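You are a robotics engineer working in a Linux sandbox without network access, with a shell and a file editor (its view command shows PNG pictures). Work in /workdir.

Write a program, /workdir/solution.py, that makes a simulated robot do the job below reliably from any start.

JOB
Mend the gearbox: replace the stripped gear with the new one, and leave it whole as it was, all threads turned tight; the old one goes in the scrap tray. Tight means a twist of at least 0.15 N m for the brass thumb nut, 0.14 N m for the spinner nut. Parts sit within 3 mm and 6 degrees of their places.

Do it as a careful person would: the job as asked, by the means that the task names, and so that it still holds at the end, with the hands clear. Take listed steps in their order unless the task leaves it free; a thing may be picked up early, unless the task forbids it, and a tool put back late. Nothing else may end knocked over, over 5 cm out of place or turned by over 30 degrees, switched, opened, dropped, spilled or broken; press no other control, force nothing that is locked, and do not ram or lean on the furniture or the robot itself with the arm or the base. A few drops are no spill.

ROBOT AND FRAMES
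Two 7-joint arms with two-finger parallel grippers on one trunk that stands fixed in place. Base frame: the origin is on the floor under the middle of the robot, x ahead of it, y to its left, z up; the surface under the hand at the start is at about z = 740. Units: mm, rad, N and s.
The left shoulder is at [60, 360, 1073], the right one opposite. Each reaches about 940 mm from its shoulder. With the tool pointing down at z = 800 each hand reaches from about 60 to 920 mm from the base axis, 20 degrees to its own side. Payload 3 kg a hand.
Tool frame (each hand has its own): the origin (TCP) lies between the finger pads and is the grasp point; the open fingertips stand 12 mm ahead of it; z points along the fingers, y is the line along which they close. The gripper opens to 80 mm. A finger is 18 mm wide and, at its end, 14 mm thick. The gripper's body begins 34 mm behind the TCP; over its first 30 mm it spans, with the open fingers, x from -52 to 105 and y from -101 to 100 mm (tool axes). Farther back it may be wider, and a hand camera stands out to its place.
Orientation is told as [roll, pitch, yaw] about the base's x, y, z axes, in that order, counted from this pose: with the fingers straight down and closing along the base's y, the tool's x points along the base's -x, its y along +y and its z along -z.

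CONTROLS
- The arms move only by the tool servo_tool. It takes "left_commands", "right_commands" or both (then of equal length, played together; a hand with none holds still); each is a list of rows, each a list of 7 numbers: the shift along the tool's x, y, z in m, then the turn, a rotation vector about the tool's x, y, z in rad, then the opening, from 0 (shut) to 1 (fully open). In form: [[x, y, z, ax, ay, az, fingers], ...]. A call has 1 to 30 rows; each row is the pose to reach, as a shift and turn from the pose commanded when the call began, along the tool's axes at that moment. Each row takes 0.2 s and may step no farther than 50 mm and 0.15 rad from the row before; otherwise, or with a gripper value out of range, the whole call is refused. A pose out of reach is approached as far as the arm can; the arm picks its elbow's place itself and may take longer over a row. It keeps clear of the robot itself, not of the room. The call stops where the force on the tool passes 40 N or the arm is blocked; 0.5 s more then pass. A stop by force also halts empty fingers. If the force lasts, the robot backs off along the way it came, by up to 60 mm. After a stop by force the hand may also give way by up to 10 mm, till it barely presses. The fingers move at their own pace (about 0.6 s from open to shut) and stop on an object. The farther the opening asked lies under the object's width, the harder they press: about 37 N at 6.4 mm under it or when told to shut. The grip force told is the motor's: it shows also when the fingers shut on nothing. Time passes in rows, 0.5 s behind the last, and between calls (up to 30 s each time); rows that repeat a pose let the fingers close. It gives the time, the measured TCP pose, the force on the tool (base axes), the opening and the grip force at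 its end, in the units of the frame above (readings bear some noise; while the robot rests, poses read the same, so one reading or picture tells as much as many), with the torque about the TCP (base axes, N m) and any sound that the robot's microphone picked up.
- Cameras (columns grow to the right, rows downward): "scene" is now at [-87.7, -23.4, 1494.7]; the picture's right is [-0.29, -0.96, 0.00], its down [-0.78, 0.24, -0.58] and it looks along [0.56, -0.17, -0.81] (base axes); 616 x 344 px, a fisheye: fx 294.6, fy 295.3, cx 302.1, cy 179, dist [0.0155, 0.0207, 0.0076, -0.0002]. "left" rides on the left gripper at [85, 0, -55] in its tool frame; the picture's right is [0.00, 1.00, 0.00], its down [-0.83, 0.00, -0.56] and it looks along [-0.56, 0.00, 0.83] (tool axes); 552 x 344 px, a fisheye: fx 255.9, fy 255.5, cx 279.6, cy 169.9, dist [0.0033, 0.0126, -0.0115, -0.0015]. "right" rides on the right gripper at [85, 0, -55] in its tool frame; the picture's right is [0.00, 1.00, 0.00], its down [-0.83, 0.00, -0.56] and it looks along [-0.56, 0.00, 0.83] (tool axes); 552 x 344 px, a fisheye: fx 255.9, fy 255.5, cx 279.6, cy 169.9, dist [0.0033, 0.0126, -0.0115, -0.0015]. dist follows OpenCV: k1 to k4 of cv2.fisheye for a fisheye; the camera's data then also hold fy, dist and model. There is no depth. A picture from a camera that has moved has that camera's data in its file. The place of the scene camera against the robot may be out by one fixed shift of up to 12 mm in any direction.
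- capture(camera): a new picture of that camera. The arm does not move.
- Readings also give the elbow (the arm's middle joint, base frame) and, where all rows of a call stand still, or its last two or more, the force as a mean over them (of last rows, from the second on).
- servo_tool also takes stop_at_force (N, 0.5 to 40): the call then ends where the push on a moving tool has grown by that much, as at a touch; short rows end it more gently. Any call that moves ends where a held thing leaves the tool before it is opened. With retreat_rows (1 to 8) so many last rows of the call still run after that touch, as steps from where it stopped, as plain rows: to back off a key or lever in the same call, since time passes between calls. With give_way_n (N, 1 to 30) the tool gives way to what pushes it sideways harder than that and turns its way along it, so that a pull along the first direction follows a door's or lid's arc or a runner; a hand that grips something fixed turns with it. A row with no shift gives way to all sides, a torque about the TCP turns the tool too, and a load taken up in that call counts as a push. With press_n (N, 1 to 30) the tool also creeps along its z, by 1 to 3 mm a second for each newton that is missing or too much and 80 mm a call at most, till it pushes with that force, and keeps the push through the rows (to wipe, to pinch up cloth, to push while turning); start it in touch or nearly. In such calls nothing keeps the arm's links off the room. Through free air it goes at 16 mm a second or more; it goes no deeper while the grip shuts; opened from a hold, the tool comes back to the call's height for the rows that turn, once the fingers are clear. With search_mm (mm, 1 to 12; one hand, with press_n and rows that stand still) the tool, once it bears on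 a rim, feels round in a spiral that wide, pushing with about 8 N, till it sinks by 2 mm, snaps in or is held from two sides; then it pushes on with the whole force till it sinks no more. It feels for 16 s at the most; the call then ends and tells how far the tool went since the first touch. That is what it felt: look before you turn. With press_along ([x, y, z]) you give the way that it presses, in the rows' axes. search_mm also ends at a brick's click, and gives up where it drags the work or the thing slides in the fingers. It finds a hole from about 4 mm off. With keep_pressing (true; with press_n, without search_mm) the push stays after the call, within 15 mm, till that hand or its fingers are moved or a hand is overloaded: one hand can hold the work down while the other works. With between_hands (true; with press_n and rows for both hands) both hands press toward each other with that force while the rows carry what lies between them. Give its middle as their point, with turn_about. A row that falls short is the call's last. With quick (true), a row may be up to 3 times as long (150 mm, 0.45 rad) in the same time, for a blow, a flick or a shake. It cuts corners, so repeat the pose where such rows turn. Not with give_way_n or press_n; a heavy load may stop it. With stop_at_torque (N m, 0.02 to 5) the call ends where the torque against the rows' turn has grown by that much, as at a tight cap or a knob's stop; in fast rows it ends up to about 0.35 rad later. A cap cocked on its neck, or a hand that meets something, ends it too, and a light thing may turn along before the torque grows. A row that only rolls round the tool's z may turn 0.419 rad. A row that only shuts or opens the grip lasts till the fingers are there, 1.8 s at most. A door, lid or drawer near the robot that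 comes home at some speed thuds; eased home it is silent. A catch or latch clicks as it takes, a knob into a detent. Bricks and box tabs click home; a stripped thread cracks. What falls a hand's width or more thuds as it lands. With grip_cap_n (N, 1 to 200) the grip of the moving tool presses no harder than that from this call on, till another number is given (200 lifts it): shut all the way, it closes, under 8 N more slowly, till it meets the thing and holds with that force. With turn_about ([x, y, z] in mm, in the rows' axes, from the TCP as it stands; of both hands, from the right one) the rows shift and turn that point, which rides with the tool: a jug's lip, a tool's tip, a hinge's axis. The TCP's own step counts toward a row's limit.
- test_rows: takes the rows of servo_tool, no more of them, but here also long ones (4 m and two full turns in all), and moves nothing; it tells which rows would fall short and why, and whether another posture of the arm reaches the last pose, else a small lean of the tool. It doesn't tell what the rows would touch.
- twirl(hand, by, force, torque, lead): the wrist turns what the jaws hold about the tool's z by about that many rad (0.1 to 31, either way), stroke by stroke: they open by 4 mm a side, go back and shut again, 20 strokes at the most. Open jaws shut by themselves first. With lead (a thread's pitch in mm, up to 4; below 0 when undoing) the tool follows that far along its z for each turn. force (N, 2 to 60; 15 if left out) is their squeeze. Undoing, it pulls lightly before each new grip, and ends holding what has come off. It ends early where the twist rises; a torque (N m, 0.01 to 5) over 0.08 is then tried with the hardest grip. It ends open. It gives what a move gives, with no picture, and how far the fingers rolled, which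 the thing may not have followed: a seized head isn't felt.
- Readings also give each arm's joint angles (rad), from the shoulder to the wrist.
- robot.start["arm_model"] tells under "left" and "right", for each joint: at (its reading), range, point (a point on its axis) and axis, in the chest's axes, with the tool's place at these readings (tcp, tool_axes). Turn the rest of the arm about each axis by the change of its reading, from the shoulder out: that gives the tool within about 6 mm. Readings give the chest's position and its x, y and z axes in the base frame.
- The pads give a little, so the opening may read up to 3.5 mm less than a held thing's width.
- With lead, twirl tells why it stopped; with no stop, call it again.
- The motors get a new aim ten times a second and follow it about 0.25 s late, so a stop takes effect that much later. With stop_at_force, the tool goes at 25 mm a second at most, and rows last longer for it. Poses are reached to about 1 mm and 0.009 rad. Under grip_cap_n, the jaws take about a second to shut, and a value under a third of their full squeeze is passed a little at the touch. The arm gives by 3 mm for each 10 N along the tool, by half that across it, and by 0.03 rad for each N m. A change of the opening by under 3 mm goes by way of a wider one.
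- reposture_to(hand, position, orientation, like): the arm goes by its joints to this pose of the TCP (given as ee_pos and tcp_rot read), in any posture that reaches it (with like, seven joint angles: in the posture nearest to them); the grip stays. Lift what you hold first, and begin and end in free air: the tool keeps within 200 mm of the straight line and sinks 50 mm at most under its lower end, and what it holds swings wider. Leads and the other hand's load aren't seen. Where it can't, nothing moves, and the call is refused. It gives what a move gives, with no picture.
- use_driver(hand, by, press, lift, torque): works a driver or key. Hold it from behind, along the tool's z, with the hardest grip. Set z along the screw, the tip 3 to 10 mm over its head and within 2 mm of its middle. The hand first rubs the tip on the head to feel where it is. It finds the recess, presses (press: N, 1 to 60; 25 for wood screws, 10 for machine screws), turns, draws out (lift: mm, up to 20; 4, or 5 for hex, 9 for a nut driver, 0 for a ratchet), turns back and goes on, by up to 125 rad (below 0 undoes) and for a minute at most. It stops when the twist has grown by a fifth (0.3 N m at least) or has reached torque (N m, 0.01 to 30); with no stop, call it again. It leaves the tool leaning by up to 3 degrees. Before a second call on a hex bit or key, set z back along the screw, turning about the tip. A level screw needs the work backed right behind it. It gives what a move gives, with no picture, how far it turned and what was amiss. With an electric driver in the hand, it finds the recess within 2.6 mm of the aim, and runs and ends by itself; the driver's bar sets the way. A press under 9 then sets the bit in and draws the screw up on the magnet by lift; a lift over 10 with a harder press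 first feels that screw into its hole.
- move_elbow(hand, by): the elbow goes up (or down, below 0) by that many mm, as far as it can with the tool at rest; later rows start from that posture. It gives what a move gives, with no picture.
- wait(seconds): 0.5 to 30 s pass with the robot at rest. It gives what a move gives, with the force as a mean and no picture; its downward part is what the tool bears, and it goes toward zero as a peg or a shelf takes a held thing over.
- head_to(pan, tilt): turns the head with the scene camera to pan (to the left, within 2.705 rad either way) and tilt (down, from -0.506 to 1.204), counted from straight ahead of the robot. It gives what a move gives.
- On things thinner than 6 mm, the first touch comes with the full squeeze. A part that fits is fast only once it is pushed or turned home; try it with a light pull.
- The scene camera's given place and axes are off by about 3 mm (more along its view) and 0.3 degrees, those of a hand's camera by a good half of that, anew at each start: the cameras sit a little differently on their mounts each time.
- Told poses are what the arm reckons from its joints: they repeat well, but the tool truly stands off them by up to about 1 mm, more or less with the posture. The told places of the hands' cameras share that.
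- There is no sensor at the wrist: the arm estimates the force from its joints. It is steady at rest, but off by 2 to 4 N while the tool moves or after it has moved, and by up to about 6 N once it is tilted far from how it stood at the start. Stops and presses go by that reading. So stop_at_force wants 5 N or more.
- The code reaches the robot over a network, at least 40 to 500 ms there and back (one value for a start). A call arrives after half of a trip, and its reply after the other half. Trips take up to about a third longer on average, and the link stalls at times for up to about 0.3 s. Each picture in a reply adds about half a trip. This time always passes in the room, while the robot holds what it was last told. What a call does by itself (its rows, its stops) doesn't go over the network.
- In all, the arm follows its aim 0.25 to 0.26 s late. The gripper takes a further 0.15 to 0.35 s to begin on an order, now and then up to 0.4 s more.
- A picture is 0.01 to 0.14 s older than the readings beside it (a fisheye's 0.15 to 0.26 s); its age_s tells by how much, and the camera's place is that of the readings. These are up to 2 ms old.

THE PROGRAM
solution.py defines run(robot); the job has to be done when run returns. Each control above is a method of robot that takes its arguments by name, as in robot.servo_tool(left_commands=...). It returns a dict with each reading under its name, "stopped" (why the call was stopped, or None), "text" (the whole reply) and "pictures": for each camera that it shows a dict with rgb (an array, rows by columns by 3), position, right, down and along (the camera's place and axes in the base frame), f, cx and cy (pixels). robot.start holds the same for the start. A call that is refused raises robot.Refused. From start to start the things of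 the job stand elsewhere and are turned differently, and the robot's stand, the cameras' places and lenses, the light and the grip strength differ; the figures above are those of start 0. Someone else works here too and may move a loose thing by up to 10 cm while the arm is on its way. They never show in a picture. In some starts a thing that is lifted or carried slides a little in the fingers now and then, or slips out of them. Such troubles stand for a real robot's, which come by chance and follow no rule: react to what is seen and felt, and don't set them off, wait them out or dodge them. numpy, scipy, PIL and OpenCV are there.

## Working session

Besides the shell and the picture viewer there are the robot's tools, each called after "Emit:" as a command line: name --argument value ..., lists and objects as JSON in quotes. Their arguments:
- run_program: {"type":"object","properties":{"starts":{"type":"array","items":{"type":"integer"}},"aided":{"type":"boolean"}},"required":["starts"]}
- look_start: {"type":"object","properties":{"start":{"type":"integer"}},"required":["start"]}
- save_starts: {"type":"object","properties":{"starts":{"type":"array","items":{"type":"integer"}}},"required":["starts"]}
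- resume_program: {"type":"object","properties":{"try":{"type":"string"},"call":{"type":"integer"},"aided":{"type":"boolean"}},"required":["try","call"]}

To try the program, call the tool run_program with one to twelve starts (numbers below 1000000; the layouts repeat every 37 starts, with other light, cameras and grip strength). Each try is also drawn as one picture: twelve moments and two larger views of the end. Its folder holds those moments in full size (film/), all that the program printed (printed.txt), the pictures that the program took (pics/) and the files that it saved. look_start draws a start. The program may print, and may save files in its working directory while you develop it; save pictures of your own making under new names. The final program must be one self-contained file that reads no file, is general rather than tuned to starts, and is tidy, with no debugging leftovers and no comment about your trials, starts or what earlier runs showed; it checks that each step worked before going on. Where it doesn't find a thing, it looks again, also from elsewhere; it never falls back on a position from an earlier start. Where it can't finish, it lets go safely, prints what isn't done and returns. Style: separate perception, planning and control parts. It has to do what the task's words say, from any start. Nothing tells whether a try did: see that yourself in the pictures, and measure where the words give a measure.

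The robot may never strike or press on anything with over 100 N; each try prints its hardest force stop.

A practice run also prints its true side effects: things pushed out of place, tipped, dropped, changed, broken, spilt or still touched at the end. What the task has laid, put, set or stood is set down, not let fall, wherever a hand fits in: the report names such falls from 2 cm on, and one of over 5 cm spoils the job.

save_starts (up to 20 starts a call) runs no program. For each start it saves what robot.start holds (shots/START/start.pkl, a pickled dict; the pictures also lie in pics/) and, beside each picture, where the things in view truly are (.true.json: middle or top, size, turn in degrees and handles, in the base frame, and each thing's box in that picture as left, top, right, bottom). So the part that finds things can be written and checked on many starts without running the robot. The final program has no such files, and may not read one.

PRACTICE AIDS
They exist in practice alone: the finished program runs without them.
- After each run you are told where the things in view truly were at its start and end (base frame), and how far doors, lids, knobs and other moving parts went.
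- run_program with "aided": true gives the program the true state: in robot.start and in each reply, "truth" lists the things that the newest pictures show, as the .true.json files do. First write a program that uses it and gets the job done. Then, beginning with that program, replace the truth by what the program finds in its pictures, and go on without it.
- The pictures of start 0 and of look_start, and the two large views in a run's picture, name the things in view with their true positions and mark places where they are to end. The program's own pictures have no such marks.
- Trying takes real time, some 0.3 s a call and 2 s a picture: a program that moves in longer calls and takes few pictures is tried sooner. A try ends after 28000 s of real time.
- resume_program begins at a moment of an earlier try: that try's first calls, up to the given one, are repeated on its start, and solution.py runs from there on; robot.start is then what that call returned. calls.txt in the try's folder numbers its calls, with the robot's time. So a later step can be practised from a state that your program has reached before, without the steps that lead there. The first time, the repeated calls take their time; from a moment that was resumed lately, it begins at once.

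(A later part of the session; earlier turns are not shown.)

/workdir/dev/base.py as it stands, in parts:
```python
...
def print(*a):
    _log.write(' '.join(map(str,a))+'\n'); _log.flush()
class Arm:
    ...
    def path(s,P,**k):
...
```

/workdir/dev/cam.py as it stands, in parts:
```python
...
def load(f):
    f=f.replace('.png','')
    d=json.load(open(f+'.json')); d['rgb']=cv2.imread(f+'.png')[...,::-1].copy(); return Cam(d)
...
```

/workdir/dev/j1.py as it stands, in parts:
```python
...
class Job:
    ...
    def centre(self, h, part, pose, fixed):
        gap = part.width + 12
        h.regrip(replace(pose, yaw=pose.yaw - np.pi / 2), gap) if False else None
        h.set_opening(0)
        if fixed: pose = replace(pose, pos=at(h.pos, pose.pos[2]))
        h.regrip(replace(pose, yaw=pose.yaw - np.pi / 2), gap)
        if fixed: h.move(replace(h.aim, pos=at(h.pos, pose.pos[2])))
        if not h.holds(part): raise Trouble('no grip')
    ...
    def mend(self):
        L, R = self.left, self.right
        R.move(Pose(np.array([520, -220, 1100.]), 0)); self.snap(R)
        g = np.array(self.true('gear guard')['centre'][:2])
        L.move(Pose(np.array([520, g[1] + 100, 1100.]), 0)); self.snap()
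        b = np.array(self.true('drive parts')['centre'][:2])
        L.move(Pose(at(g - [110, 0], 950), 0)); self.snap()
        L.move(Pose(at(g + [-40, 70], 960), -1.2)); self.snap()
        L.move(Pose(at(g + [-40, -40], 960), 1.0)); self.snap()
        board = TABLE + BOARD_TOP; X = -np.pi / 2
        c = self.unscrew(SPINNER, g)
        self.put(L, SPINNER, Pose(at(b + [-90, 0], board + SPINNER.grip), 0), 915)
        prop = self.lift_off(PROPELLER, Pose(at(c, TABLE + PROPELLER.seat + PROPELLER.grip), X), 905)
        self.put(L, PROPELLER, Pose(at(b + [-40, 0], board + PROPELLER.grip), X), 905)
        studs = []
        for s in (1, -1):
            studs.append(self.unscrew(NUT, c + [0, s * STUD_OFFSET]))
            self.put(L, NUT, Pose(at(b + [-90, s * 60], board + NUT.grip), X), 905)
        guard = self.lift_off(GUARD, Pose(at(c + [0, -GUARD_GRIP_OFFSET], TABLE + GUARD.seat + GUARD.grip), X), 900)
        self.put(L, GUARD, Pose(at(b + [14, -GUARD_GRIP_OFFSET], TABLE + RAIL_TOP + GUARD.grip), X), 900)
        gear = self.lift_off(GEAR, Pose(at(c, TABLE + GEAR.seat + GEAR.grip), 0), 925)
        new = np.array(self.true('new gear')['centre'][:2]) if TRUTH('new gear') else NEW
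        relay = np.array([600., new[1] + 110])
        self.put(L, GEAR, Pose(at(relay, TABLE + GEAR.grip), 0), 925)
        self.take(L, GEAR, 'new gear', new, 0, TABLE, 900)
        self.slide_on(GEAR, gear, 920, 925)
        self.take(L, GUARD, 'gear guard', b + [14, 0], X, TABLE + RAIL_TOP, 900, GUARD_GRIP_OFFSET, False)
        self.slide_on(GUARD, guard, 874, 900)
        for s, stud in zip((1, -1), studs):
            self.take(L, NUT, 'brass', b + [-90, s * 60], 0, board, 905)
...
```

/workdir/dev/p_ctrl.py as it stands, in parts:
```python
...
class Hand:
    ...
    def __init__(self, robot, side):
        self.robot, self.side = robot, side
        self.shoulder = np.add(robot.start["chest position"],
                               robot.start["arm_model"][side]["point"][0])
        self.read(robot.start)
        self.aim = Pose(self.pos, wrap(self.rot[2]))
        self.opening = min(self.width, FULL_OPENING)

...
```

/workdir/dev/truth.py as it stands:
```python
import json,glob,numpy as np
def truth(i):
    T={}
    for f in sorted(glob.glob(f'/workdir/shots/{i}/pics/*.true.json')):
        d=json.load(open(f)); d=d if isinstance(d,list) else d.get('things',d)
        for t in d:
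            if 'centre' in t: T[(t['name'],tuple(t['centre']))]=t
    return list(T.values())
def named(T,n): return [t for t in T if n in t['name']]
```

View /workdir/v/a.png

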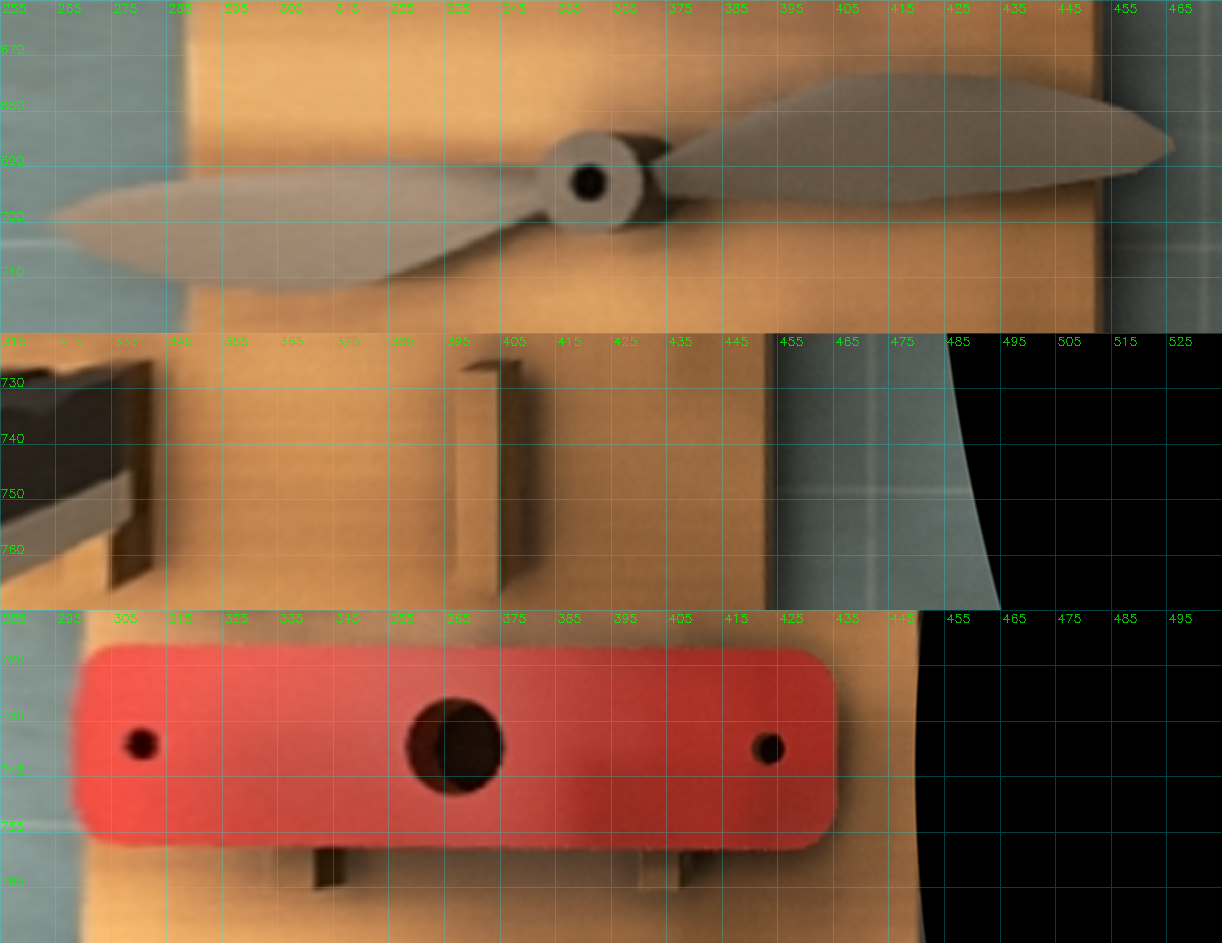

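```bash
cd /workdir; cp -r dev dev_old; cat > dev/p_head.py <<'E'
"""Mend the gearbox: strip it down, swap the gear and build it up again.

The model describes the parts and the hand, perception finds things in the hand cameras'
pictures, planning picks hands, postures and resting places, control moves the hands, and
the job ties the steps together. Lengths are in mm, angles in rad, places in the base frame.
"""
from dataclasses import dataclass, replace
from itertools import product

import cv2
import numpy as np
from scipy.ndimage import gaussian_filter, map_coordinates, maximum_filter
from scipy.optimize import minimize
from scipy.spatial.transform import Rotation

# ----------------------------------------------------------------------------------------
# Model
# ----------------------------------------------------------------------------------------

TABLE = 740.0
UP = np.array([0.0, 0.0, 1.0])
QUARTER = np.pi / 2
TOOL_DOWN = np.diag([-1.0, 1.0, -1.0])
FULL_OPENING = 80.0


class Trouble(Exception):
    """A step has failed."""


class Slipped(Trouble):
    """The part has left the fingers."""


class Misfit(Trouble):
    """The part in the fingers does not go onto its place."""


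def heading(angle):
    return np.array([np.cos(angle), np.sin(angle)])


def wrap(angle, period=2 * np.pi):
    return (angle + period / 2) % period - period / 2


def at(xy, z):
    return np.array([xy[0], xy[1], z], float)


def distance(a, b):
    """Distance across the table."""
    return float(np.hypot(a[0] - b[0], a[1] - b[1]))


def spun(points, yaw):
    return Rotation.from_euler("z", yaw).apply(points)


def box(xs, ys, zs):
    return np.array(list(product(xs, ys, zs)), float)


def prism(outline, zs):
    return np.array([(x, y, z) for x, y in outline for z in zs], float)


def drum(radius, zs, centre=(0, 0)):
    return prism(centre + radius * heading(np.arange(32) * np.pi / 16).T, zs)


def plate(length, width, corner, zs):
    centres = product((corner - length / 2, length / 2 - corner), (corner - width / 2, width / 2 - corner))
    return np.vstack([drum(corner, zs, centre) for centre in centres])


@dataclass(frozen=True, eq=False)
class Kind:
    """A kind of thing. Its own frame lies mid-underside, with x along its length."""
    name: str
    colour: str
    pieces: tuple           # convex solids, each a set of points
    level: float            # the height at which its outline shows best
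    round: bool = False
    width: float = 0.0      # between the pads
    grip: float = 0.0       # height of the TCP over its underside
    offset: float = 0.0     # how far along the tool's x its middle is held
    seat: float = 0.0       # height of its underside in the gearbox
    pitch: float = 0.0
    thread: float = 0.0     # length of thread engaged when it is home
    torque: float = 0.0

    @property
    def height(self):
        return max(piece[:, 2].max() for piece in self.pieces)

    @property
    def radius(self):
        return max(np.hypot(piece[:, 0], piece[:, 1]).max() for piece in self.pieces)


BLADE = prism([(8, -3), (40, -15), (75, -12), (95, -6), (100, 0), (95, 5), (75, 7), (40, 7), (8, 3)], (4, 6))
BLADE[:, 1] *= -1

NEW_GEAR = Kind("new gear", "grey", (drum(29, (0, 8)), drum(8, (8, 46))), level=6, round=True,
                width=16, grip=38, seat=808)
OLD_GEAR = replace(NEW_GEAR, name="stripped gear", colour="tan")
GUARD = Kind("guard", "red", (plate(136, 36, 8, (0, 8)),), level=4,
             width=36, grip=10.5, offset=38, seat=822)
NUT = Kind("thumb nut", "brass", (drum(11.5, (5, 14)), drum(6, (0, 5))), level=9.5, round=True,
           width=23, grip=15, seat=830, pitch=0.8, thread=5.2, torque=0.15)
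PROPELLER = Kind("propeller", "grey", (drum(9, (0, 10)), BLADE, spun(BLADE, np.pi)), level=5,
                 width=18, grip=13, seat=854)
SPINNER = Kind("spinner nut", "grey", (np.vstack([drum(13, (15,)), drum(9.5, (23,)), drum(3, (32,))]),),
               level=20, round=True, width=27, grip=14, seat=864, pitch=1.0, thread=6.4, torque=0.14)
TRAY = Kind("scrap tray", "red", (plate(150, 120, 12, (0, 4)),
                                  *(box((-68, 68), (s * 56, s * 60), (0, 28)) for s in (1, -1)),
                                  *(box((s * 71, s * 75), (-53, 53), (0, 28)) for s in (1, -1))), level=20)
BOARD = Kind("parts board", "tan", (box((-125, 125), (-85, 85), (0, 9)), drum(6, (0, 24), (95, 0)),
                                    *(box((-5, 35), (s * 32, s * 40), (0, 17)) for s in (1, -1))), level=6)
STAND = Kind("gearbox", "blue", (box((-78, 78), (-58, 58), (0, 10)), box((-70, 70), (-34, 34), (0, 78)),
                                 box((-70, 70), (-18, 18), (0, 104)), drum(9, (0, 136))), level=5)

STUD_OFFSET = 56.0
STUD_TOP = 842.0
SHAFT_TOP = 876.0
LEAFLET_SLOPE = 2.0


@dataclass(frozen=True, eq=False)
class Thing:
    """Something of a known kind, standing upright at a place."""
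    kind: Kind
    pos: np.ndarray
    yaw: float = 0.0

    @property
    def pieces(self):
        return [self.pos + spun(piece, self.yaw) for piece in self.kind.pieces]

    def point(self, along, across=0.0, up=0.0):
        return self.pos + spun([along, across, up], self.yaw)


@dataclass(frozen=True, eq=False)
class Pose:
    """A tool pose: pitched about the closing line, then turned by yaw (not wrapped)."""
    pos: np.ndarray
    yaw: float = 0.0
    pitch: float = 0.0

    @property
    def axes(self):
        return Rotation.from_euler("yz", [self.pitch, self.yaw]).as_matrix() @ TOOL_DOWN

    def carry(self, points):
        """Points of the tool frame, told in the base frame."""
        return self.pos + points @ self.axes.T

    def shifted(self, by):
        return replace(self, pos=self.pos + by)

    def turned(self, by):
        return replace(self, yaw=self.yaw + by)

    def at_height(self, z):
        return replace(self, pos=at(self.pos, z))

    def over(self, xy):
        return replace(self, pos=at(xy, self.pos[2]))

    def towards(self, other, share):
        return Pose(self.pos + share * (other.pos - self.pos),
                    self.yaw + share * (other.yaw - self.yaw),
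                    self.pitch + share * (other.pitch - self.pitch))


def finger_boxes(opening):
    """The fingers as ranges of x, y and z in the tool frame."""
    half = opening / 2
    return [((-10, 10), (s * half, s * (half + thickness)), zs) for s in (1, -1)
            for thickness, zs in ((15, (-5, 12)), (22, (-16, -5)), (29, (-34, -16)))]


BODY_BOXES = [((-22, 22), (-102, 102), (-44, -32)), ((-33, 33), (-102, 102), (-110, -42)),
              ((-56, 0), (-40, 40), (-110, -38)), ((62, 107), (-25, 25), (-110, -36)),
              ((-55, 62), (-55, 55), (-220, -70))]
E
cat > dev/p_perc.py <<'E'


# ----------------------------------------------------------------------------------------
# Perception
# ----------------------------------------------------------------------------------------

CAMERA_PLACE = np.array([85.0, 0.0, -55.0])
CAMERA_AXES = np.array([[0, 1, 0], [-0.8271, 0, -0.5621], [-0.5621, 0, 0.8271]])
IMAGE_CIRCLE = 280.0

# log(red / green) and log(blue / green), counted from the colour of the mat
COLOURS = {"mat": (0.0, 0.0), "blue": (-0.02, 0.2), "grey": (0.22, -0.08), "tan": (0.47, -0.47),
           "brass": (0.55, -1.1), "red": (1.05, -0.18)}
GOOD_MATCH = 0.5


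def project(picture, rays):
    """Fisheye pixels of rays given in the camera's axes."""
    off_axis = np.maximum(np.hypot(rays[..., 0], rays[..., 1]), 1e-9)
    angle = np.arctan2(off_axis, rays[..., 2])
    bent = angle * np.polyval([*picture["dist"][::-1], 1], np.minimum(angle, 1.3) ** 2)
    return (rays[..., :2] * (bent / off_axis)[..., None] * [picture["f"], picture["fy"]]
            + [picture["cx"], picture["cy"]])


def log_colours(picture, blur):
    return np.log(gaussian_filter(picture["rgb"].astype(np.float32), (blur, blur, 0)) + 4)


def chroma(picture):
    logs = log_colours(picture, 0.9)
    return logs[..., [0, 2]] - logs[..., [1]]


def mat_colour(picture):
    """The commonest greenish colour, which serves as the camera's white balance."""
    colours = chroma(picture)[picture["rgb"].max(axis=2) > 50]
    colours = colours[colours[:, 0] <= np.percentile(colours[:, 0], 25)]
    return np.median(colours, axis=0)


def mount_error(picture, opening):
    """How far the camera sits off its told place (tool axes), from the outline of the pads."""
    inner, outer = opening / 2, opening / 2 + 9.5
    edges = [((9, outer, -2.3), (9, outer, 7.7), (0, 1, 0)),
             ((9, inner + 2.5, 9.7), (9, outer - 1.5, 9.7), (0, 0, 1)),
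             ((7, outer, -4.3), (-8.3, outer, -4.3), (0, 1, 0)),
             ((-10.3, inner + 2, -4.3), (-10.3, outer - 2, -4.3), (-1, 0, 0))]
    points, outward = [], []
    for (start, end, out), mirror in product(edges, ((1, 1, 1), (1, -1, 1))):
        line = np.linspace(start, end, 8) * mirror - CAMERA_PLACE
        first, last, beside = project(picture, np.array(
            [line[0], line[-1], line[0] + 0.1 * np.multiply(out, mirror)]) @ CAMERA_AXES.T)
        normal = (last - first)[::-1] * (1, -1) / np.linalg.norm(last - first)
        points.extend(line)
        outward.extend([normal * np.sign(normal @ (beside - first))] * len(line))
    points, outward = np.array(points), np.array(outward)
    grey = gaussian_filter(picture["rgb"].mean(axis=2), 0.7)

    def contrast(errors, gap):
        pixels = project(picture, (points - errors[..., None, :]) @ CAMERA_AXES.T)
        return [map_coordinates(grey, np.moveaxis(pixels + side * gap * outward, -1, 0)[::-1], order=1)
                for side in (1, -1)]

    grid = np.array(list(product(np.arange(-6, 6.1, 0.75), repeat=3)))
    bright, dark = np.sqrt(contrast(grid, 2.0))
    rough = grid[np.clip(bright - dark, -2, 2).mean(axis=1).argmax()]
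    weights = 1 / np.maximum(np.subtract(*contrast(rough, 3.0)), 25)
    return minimize(lambda error: -np.subtract(*contrast(error, 1.0)) @ weights, rough, method="Nelder-Mead",
                    options={"initial_simplex": rough + np.vstack([np.zeros(3), 0.5 * np.eye(3)]),
                             "xatol": 0.02}).x


class Grid:
    """A square raster on the table, with rows along y and columns along x."""

    def __init__(self, centre, half, cell):
        self.cell, self.size = cell, 2 * int(np.ceil(half / cell)) + 1
        self.corner = np.array(centre[:2], float) - cell * (self.size // 2)

    def points(self, z):
        xs, ys = np.meshgrid(*(self.corner[:, None] + self.cell * np.arange(self.size)))
        return np.stack([xs, ys, np.full_like(xs, z)], axis=-1)

    def cells(self, points):
        return (points[..., :2] - self.corner) / self.cell

    def blank(self):
        return np.zeros((self.size, self.size), np.uint8)

    def read(self, raster, points):
        column, row = np.clip(np.round(self.cells(points)).astype(int), 0, self.size - 1).T
        return raster[row, column]


def fill_hull(mask, points):
    cv2.fillConvexPoly(mask, cv2.convexHull(np.round(points * 16).astype(np.int32)), 1, shift=4)
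    return mask


def disc(radius):
    return cv2.getStructuringElement(cv2.MORPH_ELLIPSE, (2 * int(round(radius)) + 1,) * 2)


class View:
    """A picture of a hand camera, sorted into colours; what the hand hides counts as unseen."""

    def __init__(self, picture, error, mat, hiding):
        self.picture = picture
        self.axes = np.array([picture["right"], picture["down"], picture["along"]])
        self.eye = picture["position"] + self.axes.T @ CAMERA_AXES @ error
        gaps = chroma(picture)[:, :, None] - mat - np.array(list(COLOURS.values()))
        self.colour = np.square(gaps).sum(axis=-1).argmin(axis=-1)
        rows, columns = np.indices(self.colour.shape)
        hidden = (np.hypot(columns - picture["cx"], rows - picture["cy"]) > IMAGE_CIRCLE).astype(np.uint8)
        for piece in hiding:
            fill_hull(hidden, self.pixels(piece))
        self.seen = cv2.dilate(hidden, disc(6)) == 0

    def pixels(self, points):
        return project(self.picture, (points - self.eye) @ self.axes.T)

    def flatten(self, image, grid, z):
        """The image laid onto the level plane at height z."""
        pixels = self.pixels(grid.points(z)).astype(np.float32)
        return cv2.remap(image.astype(np.float32), pixels[..., 0], pixels[..., 1], cv2.INTER_LINEAR)

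    def evidence(self, colour, grid, z):
        """1 where the colour shows, -1 where another does, 0 where nothing is seen."""
        return self.flatten(np.where(self.colour == list(COLOURS).index(colour), 1, -1) * self.seen, grid, z)

    def outline_filter(self, thing, cell, band, in_perspective):
        """A band inside the thing's outline minus a band outside, centred on its place."""
        z = thing.pos[2] + thing.kind.level
        pieces = thing.pieces
        if in_perspective:
            pieces = [self.eye + (piece - self.eye) * (z - self.eye[2]) / (piece[:, 2:] - self.eye[2])
                      for piece in pieces]
        grid = Grid(thing.pos, np.abs(np.vstack(pieces) - thing.pos)[:, :2].max() + band + cell, cell)
        shape = grid.blank()
        for piece in pieces:
            fill_hull(shape, grid.cells(piece))
        inner = shape - cv2.erode(shape, disc(band / cell))
        outer = cv2.dilate(shape, disc(band / cell)) - shape
        return (inner / inner.sum() - outer / outer.sum()).astype(np.float32) / 2

    def match(self, guess, reach, turns, cell, band, in_perspective=True):
        """The best fit of the outline within reach of the guess, and its score out of 1."""
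        things = [replace(guess, yaw=guess.yaw + turn) for turn in ((0,) if guess.kind.round else turns)]
        filters = [self.outline_filter(thing, cell, band, in_perspective) for thing in things]
        grid = Grid(guess.pos, reach + cell * max(map(len, filters)) / 2, cell)
        evidence = self.evidence(guess.kind.colour, grid, guess.pos[2] + guess.kind.level)
        places = grid.points(guess.pos[2])
        within = np.linalg.norm(places - guess.pos, axis=-1) <= reach
        fits = []
        for thing, outline in zip(things, filters):
            scores = cv2.filter2D(evidence, -1, outline)[within]
            fits.append((float(scores.max()), replace(thing, pos=places[within][scores.argmax()])))
        return max(fits, key=lambda fit: fit[0])

    def find(self, guess, reach):
        """The thing of the guess's kind and height near the guess, and how well it matches."""
        cell = float(np.clip(guess.kind.radius / 20, 1, 4))
        _, thing = self.match(guess, reach, np.radians(np.arange(-90, 90, 5)), cell, max(2 * cell, 5), False)
        _, thing = self.match(thing, 16, np.radians(np.arange(-8, 9, 2)), 1.0, 4)
        return self.match(thing, 3, np.radians(np.arange(-1.5, 1.6, 0.5)), 0.4, 3)

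    def centred_on_bore(self, thing, radius):
        """The thing moved onto the dark hole in the middle of its top."""
        grid = Grid(thing.pos, 12, 0.15)
        places = grid.points(thing.pos[2])
        spread = np.linalg.norm(places - thing.pos, axis=-1)
        hole, rim = spread < radius, (spread >= radius) & (spread < radius + 2.5)
        light = self.flatten(log_colours(self.picture, 0.5).mean(axis=2), grid, thing.pos[2] + thing.kind.height)
        scores = cv2.filter2D(light, -1, rim / rim.sum() - hole / hole.sum())[spread < 6]
        return replace(thing, pos=places[spread < 6][scores.argmax()]) if scores.max() > 0.25 else thing

    def leaflets(self, grid):
        """Where tall sheets of paper cover the table."""
        paper = self.flatten(self.seen * (self.colour == list(COLOURS).index("grey"))
                             * (self.picture["rgb"][..., 1] > self.mat_brightness()), grid, TABLE) > 0.5
        paper = cv2.morphologyEx(paper.astype(np.uint8), cv2.MORPH_OPEN, disc(1))
        count, labels, stats, _ = cv2.connectedComponentsWithStats(paper)
        sheets = grid.blank()
        for label in range(1, count):
            if stats[label, cv2.CC_STAT_AREA] * grid.cell ** 2 > 150 ** 2:
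                fill_hull(sheets, np.argwhere(labels == label)[:, ::-1])
        return sheets > 0

    def mat_brightness(self):
        return np.median(self.picture["rgb"][..., 1][self.seen & (self.colour == list(COLOURS).index("mat"))])
E
cat > dev/tp.py <<'E'
import sys,json,glob,pickle,time; sys.path.insert(0,'/workdir/dev')
exec(open('/workdir/dev/p_head.py').read()+open('/workdir/dev/p_perc.py').read())
from truth import *
np.set_printoptions(precision=2,suppress=True,linewidth=200)
def pic(f):
    f=f.replace('.png',''); d=json.load(open(f+'.json')); d={k:(np.array(v) if isinstance(v,list) else v) for k,v in d.items()}; d['rgb']=cv2.imread(f+'.png')[...,::-1].copy(); return d
def hiding(p,w,extra=()):
    A=np.array([p['right'],p['down'],p['along']]); R=A.T@CAMERA_AXES; tcp=p['position']-R@CAMERA_PLACE
    return [tcp+box(*b)@R.T for b in finger_boxes(w)+BODY_BOXES[:1]]+list(extra)
PAL=np.array([[90,110,60],[200,60,0],[220,220,220],[80,150,200],[0,220,255],[0,0,220]],np.uint8)
def show(v,things=()):
    a=v.picture['rgb'][...,::-1].copy(); b=PAL[v.colour]; b[~v.seen]//=3
    for t in things:
        for p in t.pieces:
            h=cv2.convexHull(v.pixels(p).astype(np.float32)); cv2.polylines(a,[np.round(h*16).astype(np.int32)],True,(0,255,0),1,cv2.LINE_AA,4)
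    return np.hstack([a,b])
def run_pics(d):
    F=[f for f in sorted(glob.glob(d+'/pics/*.png'),key=lambda f:int(f.split('/')[-1].split('_')[0])) if '/000' not in f]; M=[json.loads(l) for l in open(d+'/meta.jsonl')]
    return list(zip(F,M))
E
cat > /tmp/t1.py <<'E'
exec(open('/workdir/dev/tp.py').read())
E=[];ims=[]
for i in range(27):
    T=truth(i); out=str(i)
    for h in('left','right'):
        p=pic(f'shots/{i}/pics/000_{h}'); e=mount_error(p,80); E.append(e); m=mat_colour(p); v=View(p,e,m,hiding(p,80)); th=[]
        for k,n,z in((GUARD,'guard',822),(NEW_GEAR,'new gear',740),(TRAY,'scrap',740),(BOARD,'drive parts',740)):
            s,t=v.find(Thing(k,np.array([720,100,z],float)),600); th.append(t); tt=named(T,n)
            if not tt and k is BOARD: tt=[{'centre':np.array(named(T,'guard')[0]['centre'])+[-20,265,0]}]
            out+=' %s %.2f %s'%(n[0],s,np.round(t.pos[:2]-tt[0]['centre'][:2]).astype(int) if tt else '?')
        out+=' |'
        if i in(8,18,22): ims.append(show(v,th))
    print(out)
print(np.mean(E,0),np.std(E,0),np.abs(E).max(0))
cv2.imwrite('v/a.png',cv2.resize(np.vstack([np.hstack(ims[i:i+2]) for i in range(0,6,2)]),None,fx=.85,fy=.85))
E
time python3 /tmp/t1.py
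```

```text
0 g 0.41 [-2 -1] n 0.59 [-2  1] s 0.43 [ 2 -5] d 0.59 [-1 -1] | g 0.32 [-3 -1] n 0.44 [-5 -1] s 0.53 [1 0] d 0.40 [-2  0] |
1 g 0.36 [-4 -4] n 0.48 [-3 -2] s 0.26 [ -8 -10] d 0.52 [ 1 -2] | g 0.39 [  53 -273] n 0.59 [-1  0] s 0.40 [-5 -3] d 0.23 [-3  4] |
2 g 0.43 [-1  0] n 0.57 [-1 -1] s 0.28 ? d 0.55 [-1 -1] | g 0.45 [-1  1] n 0.52 [-1  2] s 0.44 ? d 0.39 [2 5] |
3 g 0.37 [-2 -2] n 0.44 [-3 -5] s 0.28 [-5  2] d 0.57 [ 1 -2] | g 0.34 [-3 -2] n 0.42 [-2 -4] s 0.45 [-4 -1] d 0.27 [-2  1] |
4 g 0.35 [-1  2] n 0.50 [-2  0] s 0.29 [-4  4] d 0.46 [0 0] | g 0.33 [-3 -3] n 0.43 [-1 -4] s 0.36 [-6 -4] d 0.17 [-7  3] |
5 g 0.36 [-1 -2] n 0.51 [-2 -2] s 0.30 [-3  2] d 0.52 [ 2 -2] | g 0.35 [  59 -256] n 0.48 [-2  0] s 0.46 [-2 -1] d 0.42 [1 2] |
6 g 0.42 [-1 -1] n 0.50 [ 1 -1] s 0.33 ? d 0.55 [ 2 -1] | g 0.31 [-2 -3] n 0.41 [-3 -1] s 0.36 ? d 0.27 [ 1 -7] |
7 g 0.39 [-3 -1] n 0.51 [-3 -1] s 0.29 [-5  4] d 0.54 [ 0 -1] | g 0.40 [-3 -1] n 0.42 [ 0 -3] s 0.39 [-6  0] d 0.30 [-1  1] |
8 g 0.34 [-2  0] n 0.34 [-1  1] s 0.32 [1 4] d 0.55 [-3  0] | g 0.49 [-2 -2] n 0.49 [-2 -3] s 0.53 [ 4 -2] d 0.33 [1 0] |
9 g 0.37 [ 0 -3] n 0.42 [1 1] s 0.29 [4 3] d 0.59 [ 2 -1] | g 0.36 [-3 -3] n 0.35 [ 2 -5] s 0.52 [ 3 -1] d 0.27 [ 0 -8] |
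10 g 0.28 [-2  2] n 0.39 [-3 -3] s 0.35 [-4  3] d 0.44 [ 0 -1] | g 0.40 [-4  0] n 0.50 [-2  0] s 0.50 [2 1] d 0.34 [0 3] |
11 g 0.30 [-3 -3] n 0.42 [-3 -2] s 0.24 [-5  6] d 0.54 [ 1 -1] | g 0.37 [  54 -260] n 0.40 [-4  2] s 0.46 [-3  1] d 0.49 [0 6] |
12 g 0.22 [ -37 -184] n 0.57 [-2  1] s 0.20 ? d 0.57 [1 0] | g 0.47 [-4 -3] n 0.56 [-1 -2] s 0.45 ? d 0.30 [-2 -3] |
13 g 0.36 [-1 -2] n 0.45 [-1 -1] s 0.30 [-3  5] d 0.53 [2 1] | g 0.39 [-143 -329] n 0.45 [ 0 -3] s 0.51 [ 2 -2] d 0.31 [2 1] |
14 g 0.39 [-6 -1] n 0.64 [-4  3] s 0.24 ? d 0.52 [-1  0] | g 0.46 [-1 -2] n 0.48 [ 0 -2] s 0.43 ? d 0.34 [3 2] |
15 g 0.44 [ 0 -3] n 0.64 [ 1 -5] s 0.28 ? d 0.52 [ 1 -3] | g 0.29 [ -12 -305] n 0.62 [ 0 -1] s 0.32 ? d 0.31 [3 3] |
16 g 0.32 [  46 -193] n 0.59 [-1  1] s 0.27 ? d 0.56 [ 1 -1] | g 0.33 [0 1] n 0.48 [0 2] s 0.45 ? d 0.42 [2 3] |
17 g 0.34 [-6 -1] n 0.52 [-3  0] s 0.23 ? d 0.42 [-2  0] | g 0.39 [-4 -2] n 0.43 [-5  0] s 0.36 ? d 0.27 [ 0 -5] |
18 g 0.40 [-5  3] n 0.57 [-3  1] s 0.29 [-7  6] d 0.56 [0 0] | g 0.44 [-5 -3] n 0.45 [-2 -4] s 0.38 [-6  0] d 0.28 [-2 -1] |
19 g 0.35 [-1 -2] n 0.44 [-1  1] s 0.27 [-1  1] d 0.50 [ 1 -2] | g 0.36 [  53 -257] n 0.43 [ 1 -1] s 0.44 [-1 -1] d 0.35 [0 2] |
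20 g 0.41 [-6  3] n 0.67 [-4  0] s 0.22 [ 3 -6] d 0.43 [-1 -1] | g 0.40 [-1 -1] n 0.58 [-1 -1] s 0.48 [-4 -1] d 0.26 [-2  2] |
21 g 0.41 [-2 -1] n 0.61 [-1 -1] s 0.28 ? d 0.56 [ 1 -1] | g 0.37 [-6  1] n 0.56 [-3 -1] s 0.38 ? d 0.31 [-3  2] |
22 g 0.36 [-4 -2] n 0.43 [-5 -1] s 0.25 [-7  6] d 0.51 [ 1 -1] | g 0.37 [-1  0] n 0.45 [ 2 -1] s 0.47 [-1 -1] d 0.23 [-3  4] |
23 g 0.43 [-4  1] n 0.60 [-3  0] s 0.21 [ 2 -6] d 0.46 [ 1 -1] | g 0.49 [-5 -3] n 0.63 [-3 -2] s 0.42 [-7 -3] d 0.27 [-2  0] |
24 g 0.30 [-2  3] n 0.59 [-3  2] s 0.20 ? d 0.53 [1 1] | g 0.46 [ 0 -2] n 0.44 [-2 -1] s 0.42 ? d 0.31 [3 3] |
25 g 0.43 [-2 -2] n 0.66 [0 0] s 0.31 ? d 0.53 [0 0] | g 0.38 [  14 -228] n 0.51 [ 1 -1] s 0.53 ? d 0.35 [0 1] |
26 g 0.34 [-3 -4] n 0.66 [-1 -1] s 0.20 ? d 0.43 [ 1 -2] | g 0.41 [-2  4] n 0.44 [-1  3] s 0.43 ? d 0.36 [-1  7] |
[-0.03  0.04 -0.1 ] [1.25 0.94 1.6 ] [2.98 2.71 4.72]
real	1m55.013s
user	1m49.018s
sys	0m5.610s
```

View /workdir/v/a.png

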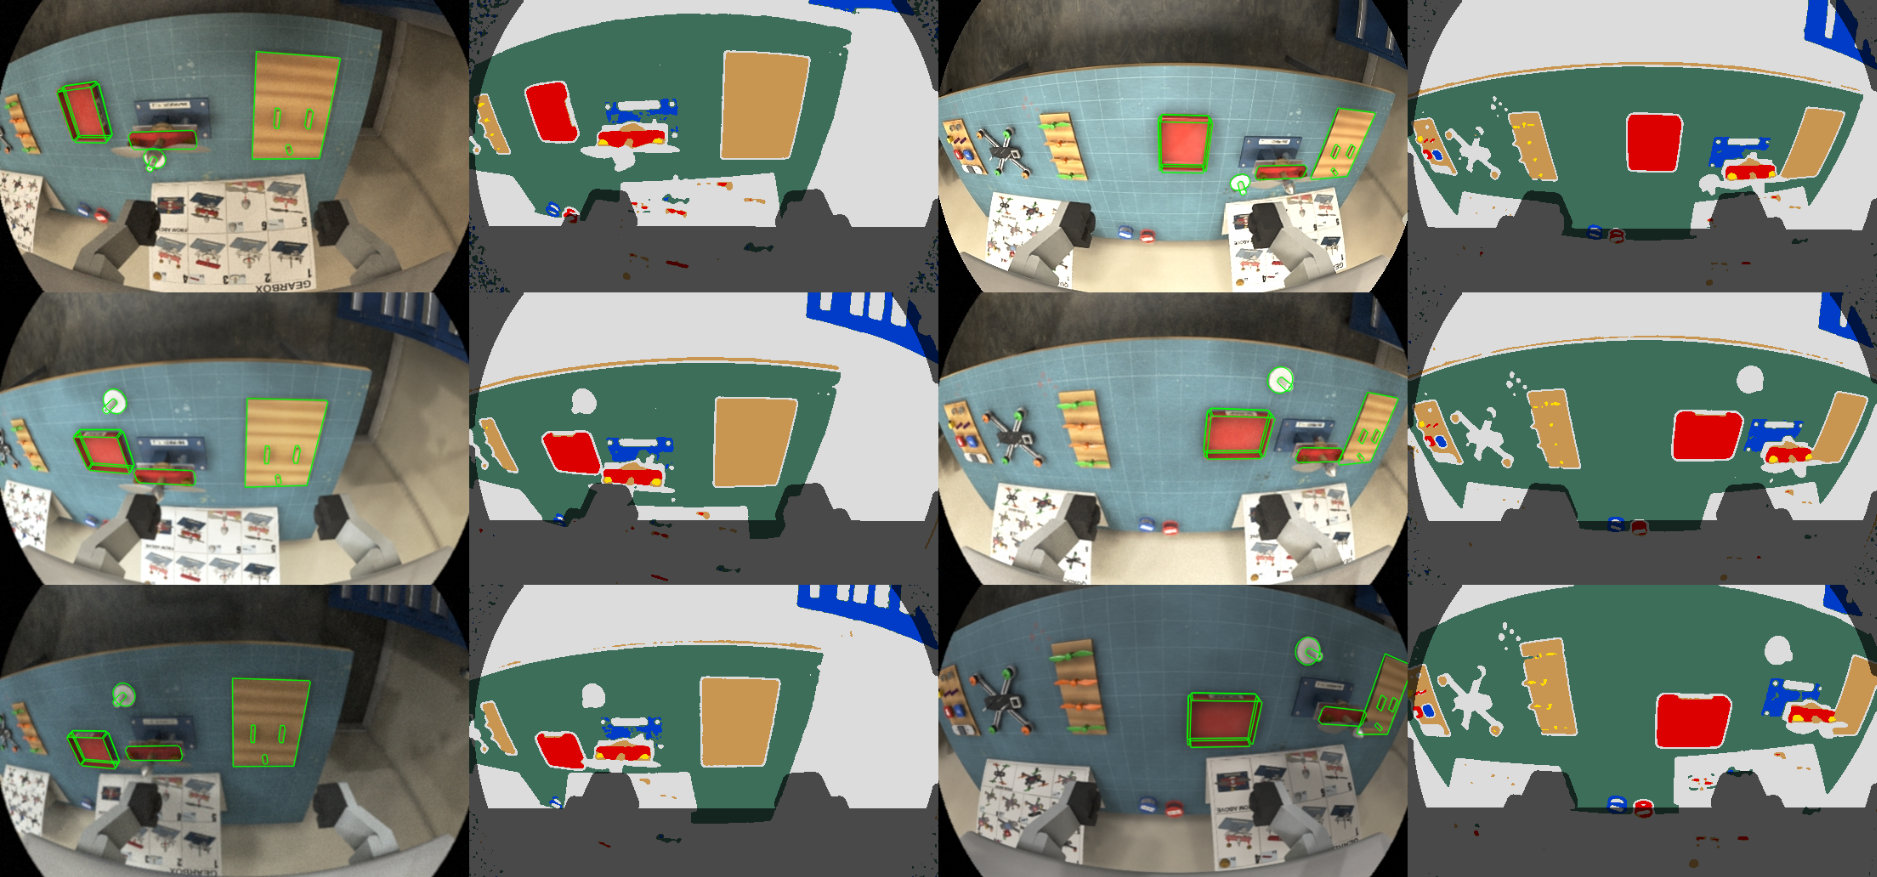

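```bash
cd /workdir; python3 - <<'E'
s=open('dev/p_perc.py').read()
a=s.index('class View:'); b=s.index('    def leaflets')
s=s[:a]+'''class View:
    """A picture of a hand camera, sorted into colours; what the hand hides counts as unseen."""

    def __init__(self, picture, error, mat, hiding):
        self.picture = picture
        self.axes = np.array([picture["right"], picture["down"], picture["along"]])
        self.eye = picture["position"] + self.axes.T @ CAMERA_AXES @ error
        gaps = chroma(picture)[:, :, None] - mat - np.array(list(COLOURS.values()))
        self.colours = np.square(gaps).sum(axis=-1).argmin(axis=-1)
        rows, columns = np.indices(self.colours.shape) - np.reshape([picture["cy"], picture["cx"]], (2, 1, 1))
        self.seen = (np.hypot(rows, columns) < IMAGE_CIRCLE) & (rows < PALM_ROW) & ~self.covered_by(hiding)

    def pixels(self, points):
        return project(self.picture, (points - self.eye) @ self.axes.T)

    def covered_by(self, pieces):
        mask = np.zeros(self.colours.shape, np.uint8)
        for piece in pieces:
            fill_hull(mask, self.pixels(piece))
        return cv2.dilate(mask, disc(5)) > 0

    def showing(self, colour):
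        return self.seen & (self.colours == list(COLOURS).index(colour))

    def flatten(self, image, grid, z):
        """The image laid onto the level plane at height z."""
        pixels = self.pixels(grid.points(z)).astype(np.float32)
        return cv2.remap(image.astype(np.float32), pixels[..., 0], pixels[..., 1], cv2.INTER_LINEAR)

    def pixel_size(self, thing):
        return float(np.linalg.norm(thing.pos - self.eye) / self.picture["f"])

    def outline(self, thing, cell, border, in_perspective=True):
        """The thing's outline on its level, and the grid that it is drawn on."""
        z = thing.pos[2] + thing.kind.level
        pieces = thing.pieces
        if in_perspective:
            pieces = [self.eye + (piece - self.eye) * (z - self.eye[2]) / (piece[:, 2:] - self.eye[2])
                      for piece in pieces]
        grid = Grid(thing.pos, np.abs(np.vstack(pieces) - thing.pos)[:, :2].max() + border, cell)
        shape = grid.blank()
        for piece in pieces:
            fill_hull(shape, grid.cells(piece))
        return shape, grid

    def fit(self, evidence, guess, reach, turns, cell, softness, in_perspective=True):
        """The place and turn within reach at which the outline suits the evidence best."""
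        grid = Grid(guess.pos, reach + 1.5 * guess.kind.radius + 6 * softness, cell)
        flat = self.flatten(evidence, grid, guess.pos[2] + guess.kind.level)
        flat = np.subtract(*(cv2.GaussianBlur(flat, (0, 0), k * softness / cell) for k in (1, 2.5)))
        places = grid.points(guess.pos[2])
        within = np.linalg.norm(places - guess.pos, axis=-1) <= reach
        fits = []
        for turn in (0,) if guess.kind.round else np.radians(turns):
            shape, _ = self.outline(replace(guess, yaw=guess.yaw + turn), cell, cell, in_perspective)
            scores = cv2.filter2D(flat, -1, shape / shape.sum())[within]
            fits.append((scores.max(), Thing(guess.kind, places[within][scores.argmax()], guess.yaw + turn)))
        return max(fits, key=lambda option: option[0])[1]

    def likeness(self, evidence, thing):
        """1 if the thing's colour fills its outline and is absent around it, 0 if nothing differs."""
        pixel = self.pixel_size(thing)
        shape, grid = self.outline(thing, pixel, 10 * pixel)
        flat = self.flatten(evidence, grid, thing.pos[2] + thing.kind.level)
        around = cv2.dilate(shape, disc(8)) > cv2.dilate(shape, disc(3))
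        return float(flat[cv2.erode(shape, disc(1)) > 0].mean() - flat[around].mean()) / 2

    def find(self, guess, reach, ignoring=()):
        """The best match for the guess's kind at its height within reach, and its likeness."""
        known = self.covered_by([piece for thing in ignoring for piece in thing.pieces])
        evidence = np.where(self.showing(guess.kind.colour), 1, -1) * (self.seen & ~known)
        cell = float(np.clip(guess.kind.radius / 15, 1, 4))
        thing = self.fit(evidence, guess, reach, range(-90, 90, 6), cell, 2 * cell + 2, False)
        pixel = self.pixel_size(thing)
        thing = self.fit(evidence, thing, 8 + 6 * pixel, range(-8, 9, 2), pixel, 2.5 * pixel)
        thing = self.fit(evidence, thing, 3 * pixel, np.arange(-1.5, 1.6, 0.5), pixel / 2, 2.5 * pixel)
        return self.likeness(evidence, thing), thing

    def centred_on_holes(self, thing):
        """The thing moved so that the holes in its top lie on the dark spots seen there."""
        grid = Grid(thing.pos, max(abs(along) + radius for along, radius in thing.kind.holes) + 10, 0.2)
        places = grid.points(thing.pos[2])
        pattern = np.zeros(places.shape[:2], np.float32)
        for along, radius in thing.kind.holes:
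            beyond = np.linalg.norm(places - thing.point(along), axis=-1) - radius
            hole, rim = (-2.5 < beyond) & (beyond < 0), (0 < beyond) & (beyond < 2.5)
            pattern += (rim / rim.sum() - hole / hole.sum()) / len(thing.kind.holes)
        light = self.flatten(log_colours(self.picture, 0.6)[..., 0], grid, thing.pos[2] + thing.kind.height)
        near = np.linalg.norm(places - thing.pos, axis=-1) < 6
        scores = cv2.filter2D(light, -1, pattern)[near]
        return replace(thing, pos=places[near][scores.argmax()]) if scores.max() > 0.2 else thing

    def paper(self, grid):
        """Where large bright sheets cover the table."""
        green = self.picture["rgb"][..., 1]
        bright = self.showing("grey") & (green > np.median(green[self.showing("mat")]))
        flat = (self.flatten(bright, grid, TABLE) > 0.5).astype(np.uint8)
        count, labels, stats, _ = cv2.connectedComponentsWithStats(flat)
        sheets = grid.blank()
        for label in range(1, count):
            if stats[label, cv2.CC_STAT_AREA] * grid.cell ** 2 > 150 ** 2:
                fill_hull(sheets, np.argwhere(labels == label)[:, ::-1])
        return sheets > 0
'''
s=s.replace("IMAGE_CIRCLE = 280.0\n","IMAGE_CIRCLE = 275.0\nPALM_ROW = 120.0\n")
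open('dev/p_perc.py','w').write(s)
s=open('dev/p_head.py').read()
s=s.replace("    round: bool = False\n","    round: bool = False\n    holes: tuple = ()       # in its top: place along x, radius\n")
s=s.replace("(0, 8)),), level=4,\n","(0, 8)),), level=4, holes=((-56, 3), (0, 8.8), (56, 3)),\n")
s=s.replace("level=5,\n                 width=18","level=5,\n                 holes=((0, 3.3),), width=18")
open('dev/p_head.py','w').write(s)
s=open('dev/tp.py').read().replace("+BODY_BOXES[:1]","").replace("v.colour]","v.colours]"); open('dev/tp.py','w').write(s)
E
cat > /tmp/t1.py <<'E'
exec(open('/workdir/dev/tp.py').read())
from multiprocessing import Pool
cv2.setNumThreads(1)
def f(i):
    T=truth(i); R=[]
    for h in('left','right'):
        p=pic(f'shots/{i}/pics/000_{h}'); e=mount_error(p,80); m=mat_colour(p); v=View(p,e,m,hiding(p,80)); th=[]
        for k,n,z in((TRAY,'scrap',740),(GUARD,'guard',822),(NEW_GEAR,'new gear',740),(BOARD,'drive parts',740)):
            s,t=v.find(Thing(k,np.array([720,100,z],float)),600,th[:1]); th.append(t); tt=named(T,n)
            if not tt and k is BOARD: tt=[{'centre':np.array(named(T,'guard')[0]['centre'])+[-20,265,0],'yaw':-90}]
            R.append((n,h,i,s,*(t.pos[:2]-tt[0]['centre'][:2] if tt else (np.nan,)*2),np.degrees(wrap(t.yaw-np.radians(tt[0]['yaw'])-(k is BOARD)*QUARTER,np.pi)) if tt and not k.round else 0))
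    return R
R=sum(Pool(8).map(f,range(27)),[])
for n in('scrap','guard','new gear','drive parts'):
    for h in('left','right'):
        A=np.array([r[2:] for r in R if r[:2]==(n,h)]); print(n,h,'score',np.sort(A[:,1])[[0,1,2,13,-1]],'mean',np.nanmedian(A[:,2:],0),'max',np.nanmax(np.abs(A[:,2:]),0),[tuple(a.round(2).tolist()) for a in A if np.hypot(a[2],a[3])>9])
E
nproc; time python3 /tmp/t1.py
```

```text
2
scrap left score [0.55 0.68 0.7  0.84 0.93] mean [-0.67 -1.13  0.  ] max [4.94 4.36 1.5 ] []
scrap right score [0.87 0.88 0.89 0.93 0.98] mean [-0.86 -1.    0.  ] max [4.   3.06 1.5 ] []
guard left score [0.51 0.53 0.58 0.74 0.79] mean [-4.27  0.82  0.5 ] max [7.81 4.   2.5 ] []
guard right score [0.28 0.55 0.6  0.69 0.79] mean [-4.94 -6.   -2.5 ] max [34.57  8.   35.  ] [(0.0, 0.71, -6.92, -6.05, -2.0), (3.0, 0.67, -5.82, -6.95, -1.0), (4.0, 0.66, -7.71, -8.0, -3.0), (6.0, 0.69, -7.66, -7.17, -3.5), (15.0, 0.28, -34.57, -2.0, -35.0), (17.0, 0.78, -6.87, -6.26, -4.0), (18.0, 0.78, -6.78, -7.07, -3.0), (23.0, 0.76, -5.89, -6.95, -2.5)]
new gear left score [0.81 0.88 0.95 1.   1.  ] mean [-1.47  0.    0.  ] max [4.47 4.59 0.  ] []
new gear right score [0.86 0.95 0.96 1.   1.  ] mean [-0.76 -1.06  0.  ] max [3.69 3.14 0.  ] []
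drive parts left score [0.92 0.97 0.97 0.99 0.99] mean [-2. -1.  0.] max [5.24 3.   0.5 ] []
drive parts right score [0.55 0.71 0.76 0.94 0.97] mean [-0.82 -1.   -0.5 ] max [6.   7.53 2.  ] [(12.0, 0.94, -5.47, -7.53, -1.0)]
real	0m44.734s
user	1m23.418s
sys	0m3.868s
```

```bash
cd /workdir; cat > /tmp/t2.py <<'E'
exec(open('/workdir/dev/tp.py').read())
ims=[]
for s in (0,1,3,5):
    P=run_pics(f'runs/013_start{s}'); p=pic(P[1][0]); e=mount_error(p,80); m=mat_colour(p); print('start',s,e,[mount_error(pic(P[k][0]),80) for k in (2,3,4)],m,mat_colour(pic(P[3][0])))
    takes=iter([(NEW_GEAR,'new gear'),(GUARD,'guard'),(NUT,'brass'),(NUT,'brass'),(PROPELLER,'slow fl'),(SPINNER,'spinner')])
    for k,(f,M) in enumerate(P):
        tcp=np.array(M['left_ee_pos'])
        if k==2: kind,n=GUARD,'guard'
        elif M['by'][1]=='take' and tcp[2]>800: kind,n=next(takes)
        else: continue
        p=pic(f); v=View(p,e,m,hiding(p,M['left_gripper_width'])); t=min(named(M['truth'],n),key=lambda t:distance(t['centre'],tcp))
        z=t['foot_top_z'][0]; sc,th=v.find(Thing(kind,at(np.array(t['centre'][:2])+[10,-8],z),QUARTER),45 if kind is NUT else 120); t2=v.centred_on_holes(th) if kind.holes and k>2 else th
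        print('  %-10s z%d %.2f'%(n,z,sc),th.pos[:2]-t['centre'][:2],t2.pos[:2]-t['centre'][:2],'' if kind.round else round(np.degrees(wrap(th.yaw-np.radians(t['yaw']),np.pi)),1))
        if s==1 and kind is not NEW_GEAR: ims.append(show(v,[t2]))
cv2.imwrite('v/a.png',cv2.resize(np.vstack([np.hstack(ims[i:i+2]) for i in range(0,6,2)]),None,fx=.85,fy=.85))
E
python3 /tmp/t2.py
```

```text
start 0 [-2.42 -1.25  0.48] [array([-2.45, -1.26,  0.53]), array([-2.28, -1.2 ,  0.45]), array([-2.4 , -1.22,  0.48])] [-0.13 -0.04] [-0.12 -0.04]
  guard      z822 0.76 [ 1.1  -1.55] [ 1.1  -1.55] 0.5
  new gear   z740 1.00 [-1.24  0.1 ] [-1.24  0.1 ] 
  guard      z757 0.98 [ 0.62 -0.22] [ 0.22 -0.22] -0.5
  brass      z749 0.97 [-0.66 -1.  ] [-0.66 -1.  ] 
  brass      z749 0.97 [-0.66 -0.33] [-0.66 -0.33] 
  slow fl    z749 0.94 [-0.71 -1.49] [-0.51 -0.29] 0.5
  spinner    z749 0.77 [-0.38 -0.32] [-0.38 -0.32] 
start 1 [-1.69  0.95  0.48] [array([-1.66,  0.94,  0.49]), array([-1.63,  0.93,  0.48]), array([-1.71,  0.94,  0.5 ])] [-0.29  0.06] [-0.29  0.06]
  guard      z822 0.78 [-1.91 -1.95] [-1.91 -1.95] 0.5
  new gear   z740 1.00 [-1.6  -0.99] [-1.6  -0.99] 
  guard      z757 0.98 [-0.3   0.85] [-0.7   0.65] -0.5
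  brass      z749 0.96 [-0.66 -1.  ] [-0.66 -1.  ] 
  brass      z749 0.94 [-1.97  0.  ] [-1.97  0.  ] 
  slow fl    z749 0.96 [0.37 0.33] [0.57 1.13] 0.5
  spinner    z749 0.81 [-3.4 -1. ] [-3.4 -1. ] 
start 3 [ 1.15  0.51 -0.17] [array([ 1.12,  0.47, -0.17]), array([ 1.14,  0.47, -0.13]), array([ 1.17,  0.5 , -0.18])] [-0.24  0.08] [-0.23  0.08]
  guard      z822 0.78 [-1.36 -1.03] [-1.36 -1.03] 0.0
  new gear   z740 0.98 [-0.87 -0.63] [-0.87 -0.63] 
  guard      z757 0.99 [0.93 0.1 ] [0.73 0.1 ] -0.5
  brass      z749 0.96 [-0.99 -0.34] [-0.99 -0.34] 
  brass      z749 0.97 [ 0.33 -0.67] [ 0.33 -0.67] 
  slow fl    z749 0.94 [-0.26 -0.53] [-0.06  0.67] 1.0
  spinner    z749 0.81 [-1.36 -0.65] [-1.36 -0.65] 
start 5 [ 0.72 -0.43 -2.54] [array([ 0.77, -0.46, -2.58]), array([ 0.75, -0.46, -2.54]), array([ 0.72, -0.43, -2.53])] [-0.17 -0.04] [-0.16 -0.04]
  guard      z822 0.79 [-0.31 -2.45] [-0.31 -2.45] 0.0
  new gear   z740 1.00 [-1.23 -0.64] [-1.23 -0.64] 
  guard      z757 0.99 [ 0.37 -0.15] [-0.03 -0.55] -0.5
  brass      z749 0.98 [-0.   -0.67] [-0.   -0.67] 
  brass      z749 0.97 [-0.34 -0.34] [-0.34 -0.34] 
  slow fl    z749 0.94 [ 0.66 -1.  ] [0.86 0.4 ] 0.5
  spinner    z749 0.83 [-1.36 -0.66] [-1.36 -0.66] 
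```

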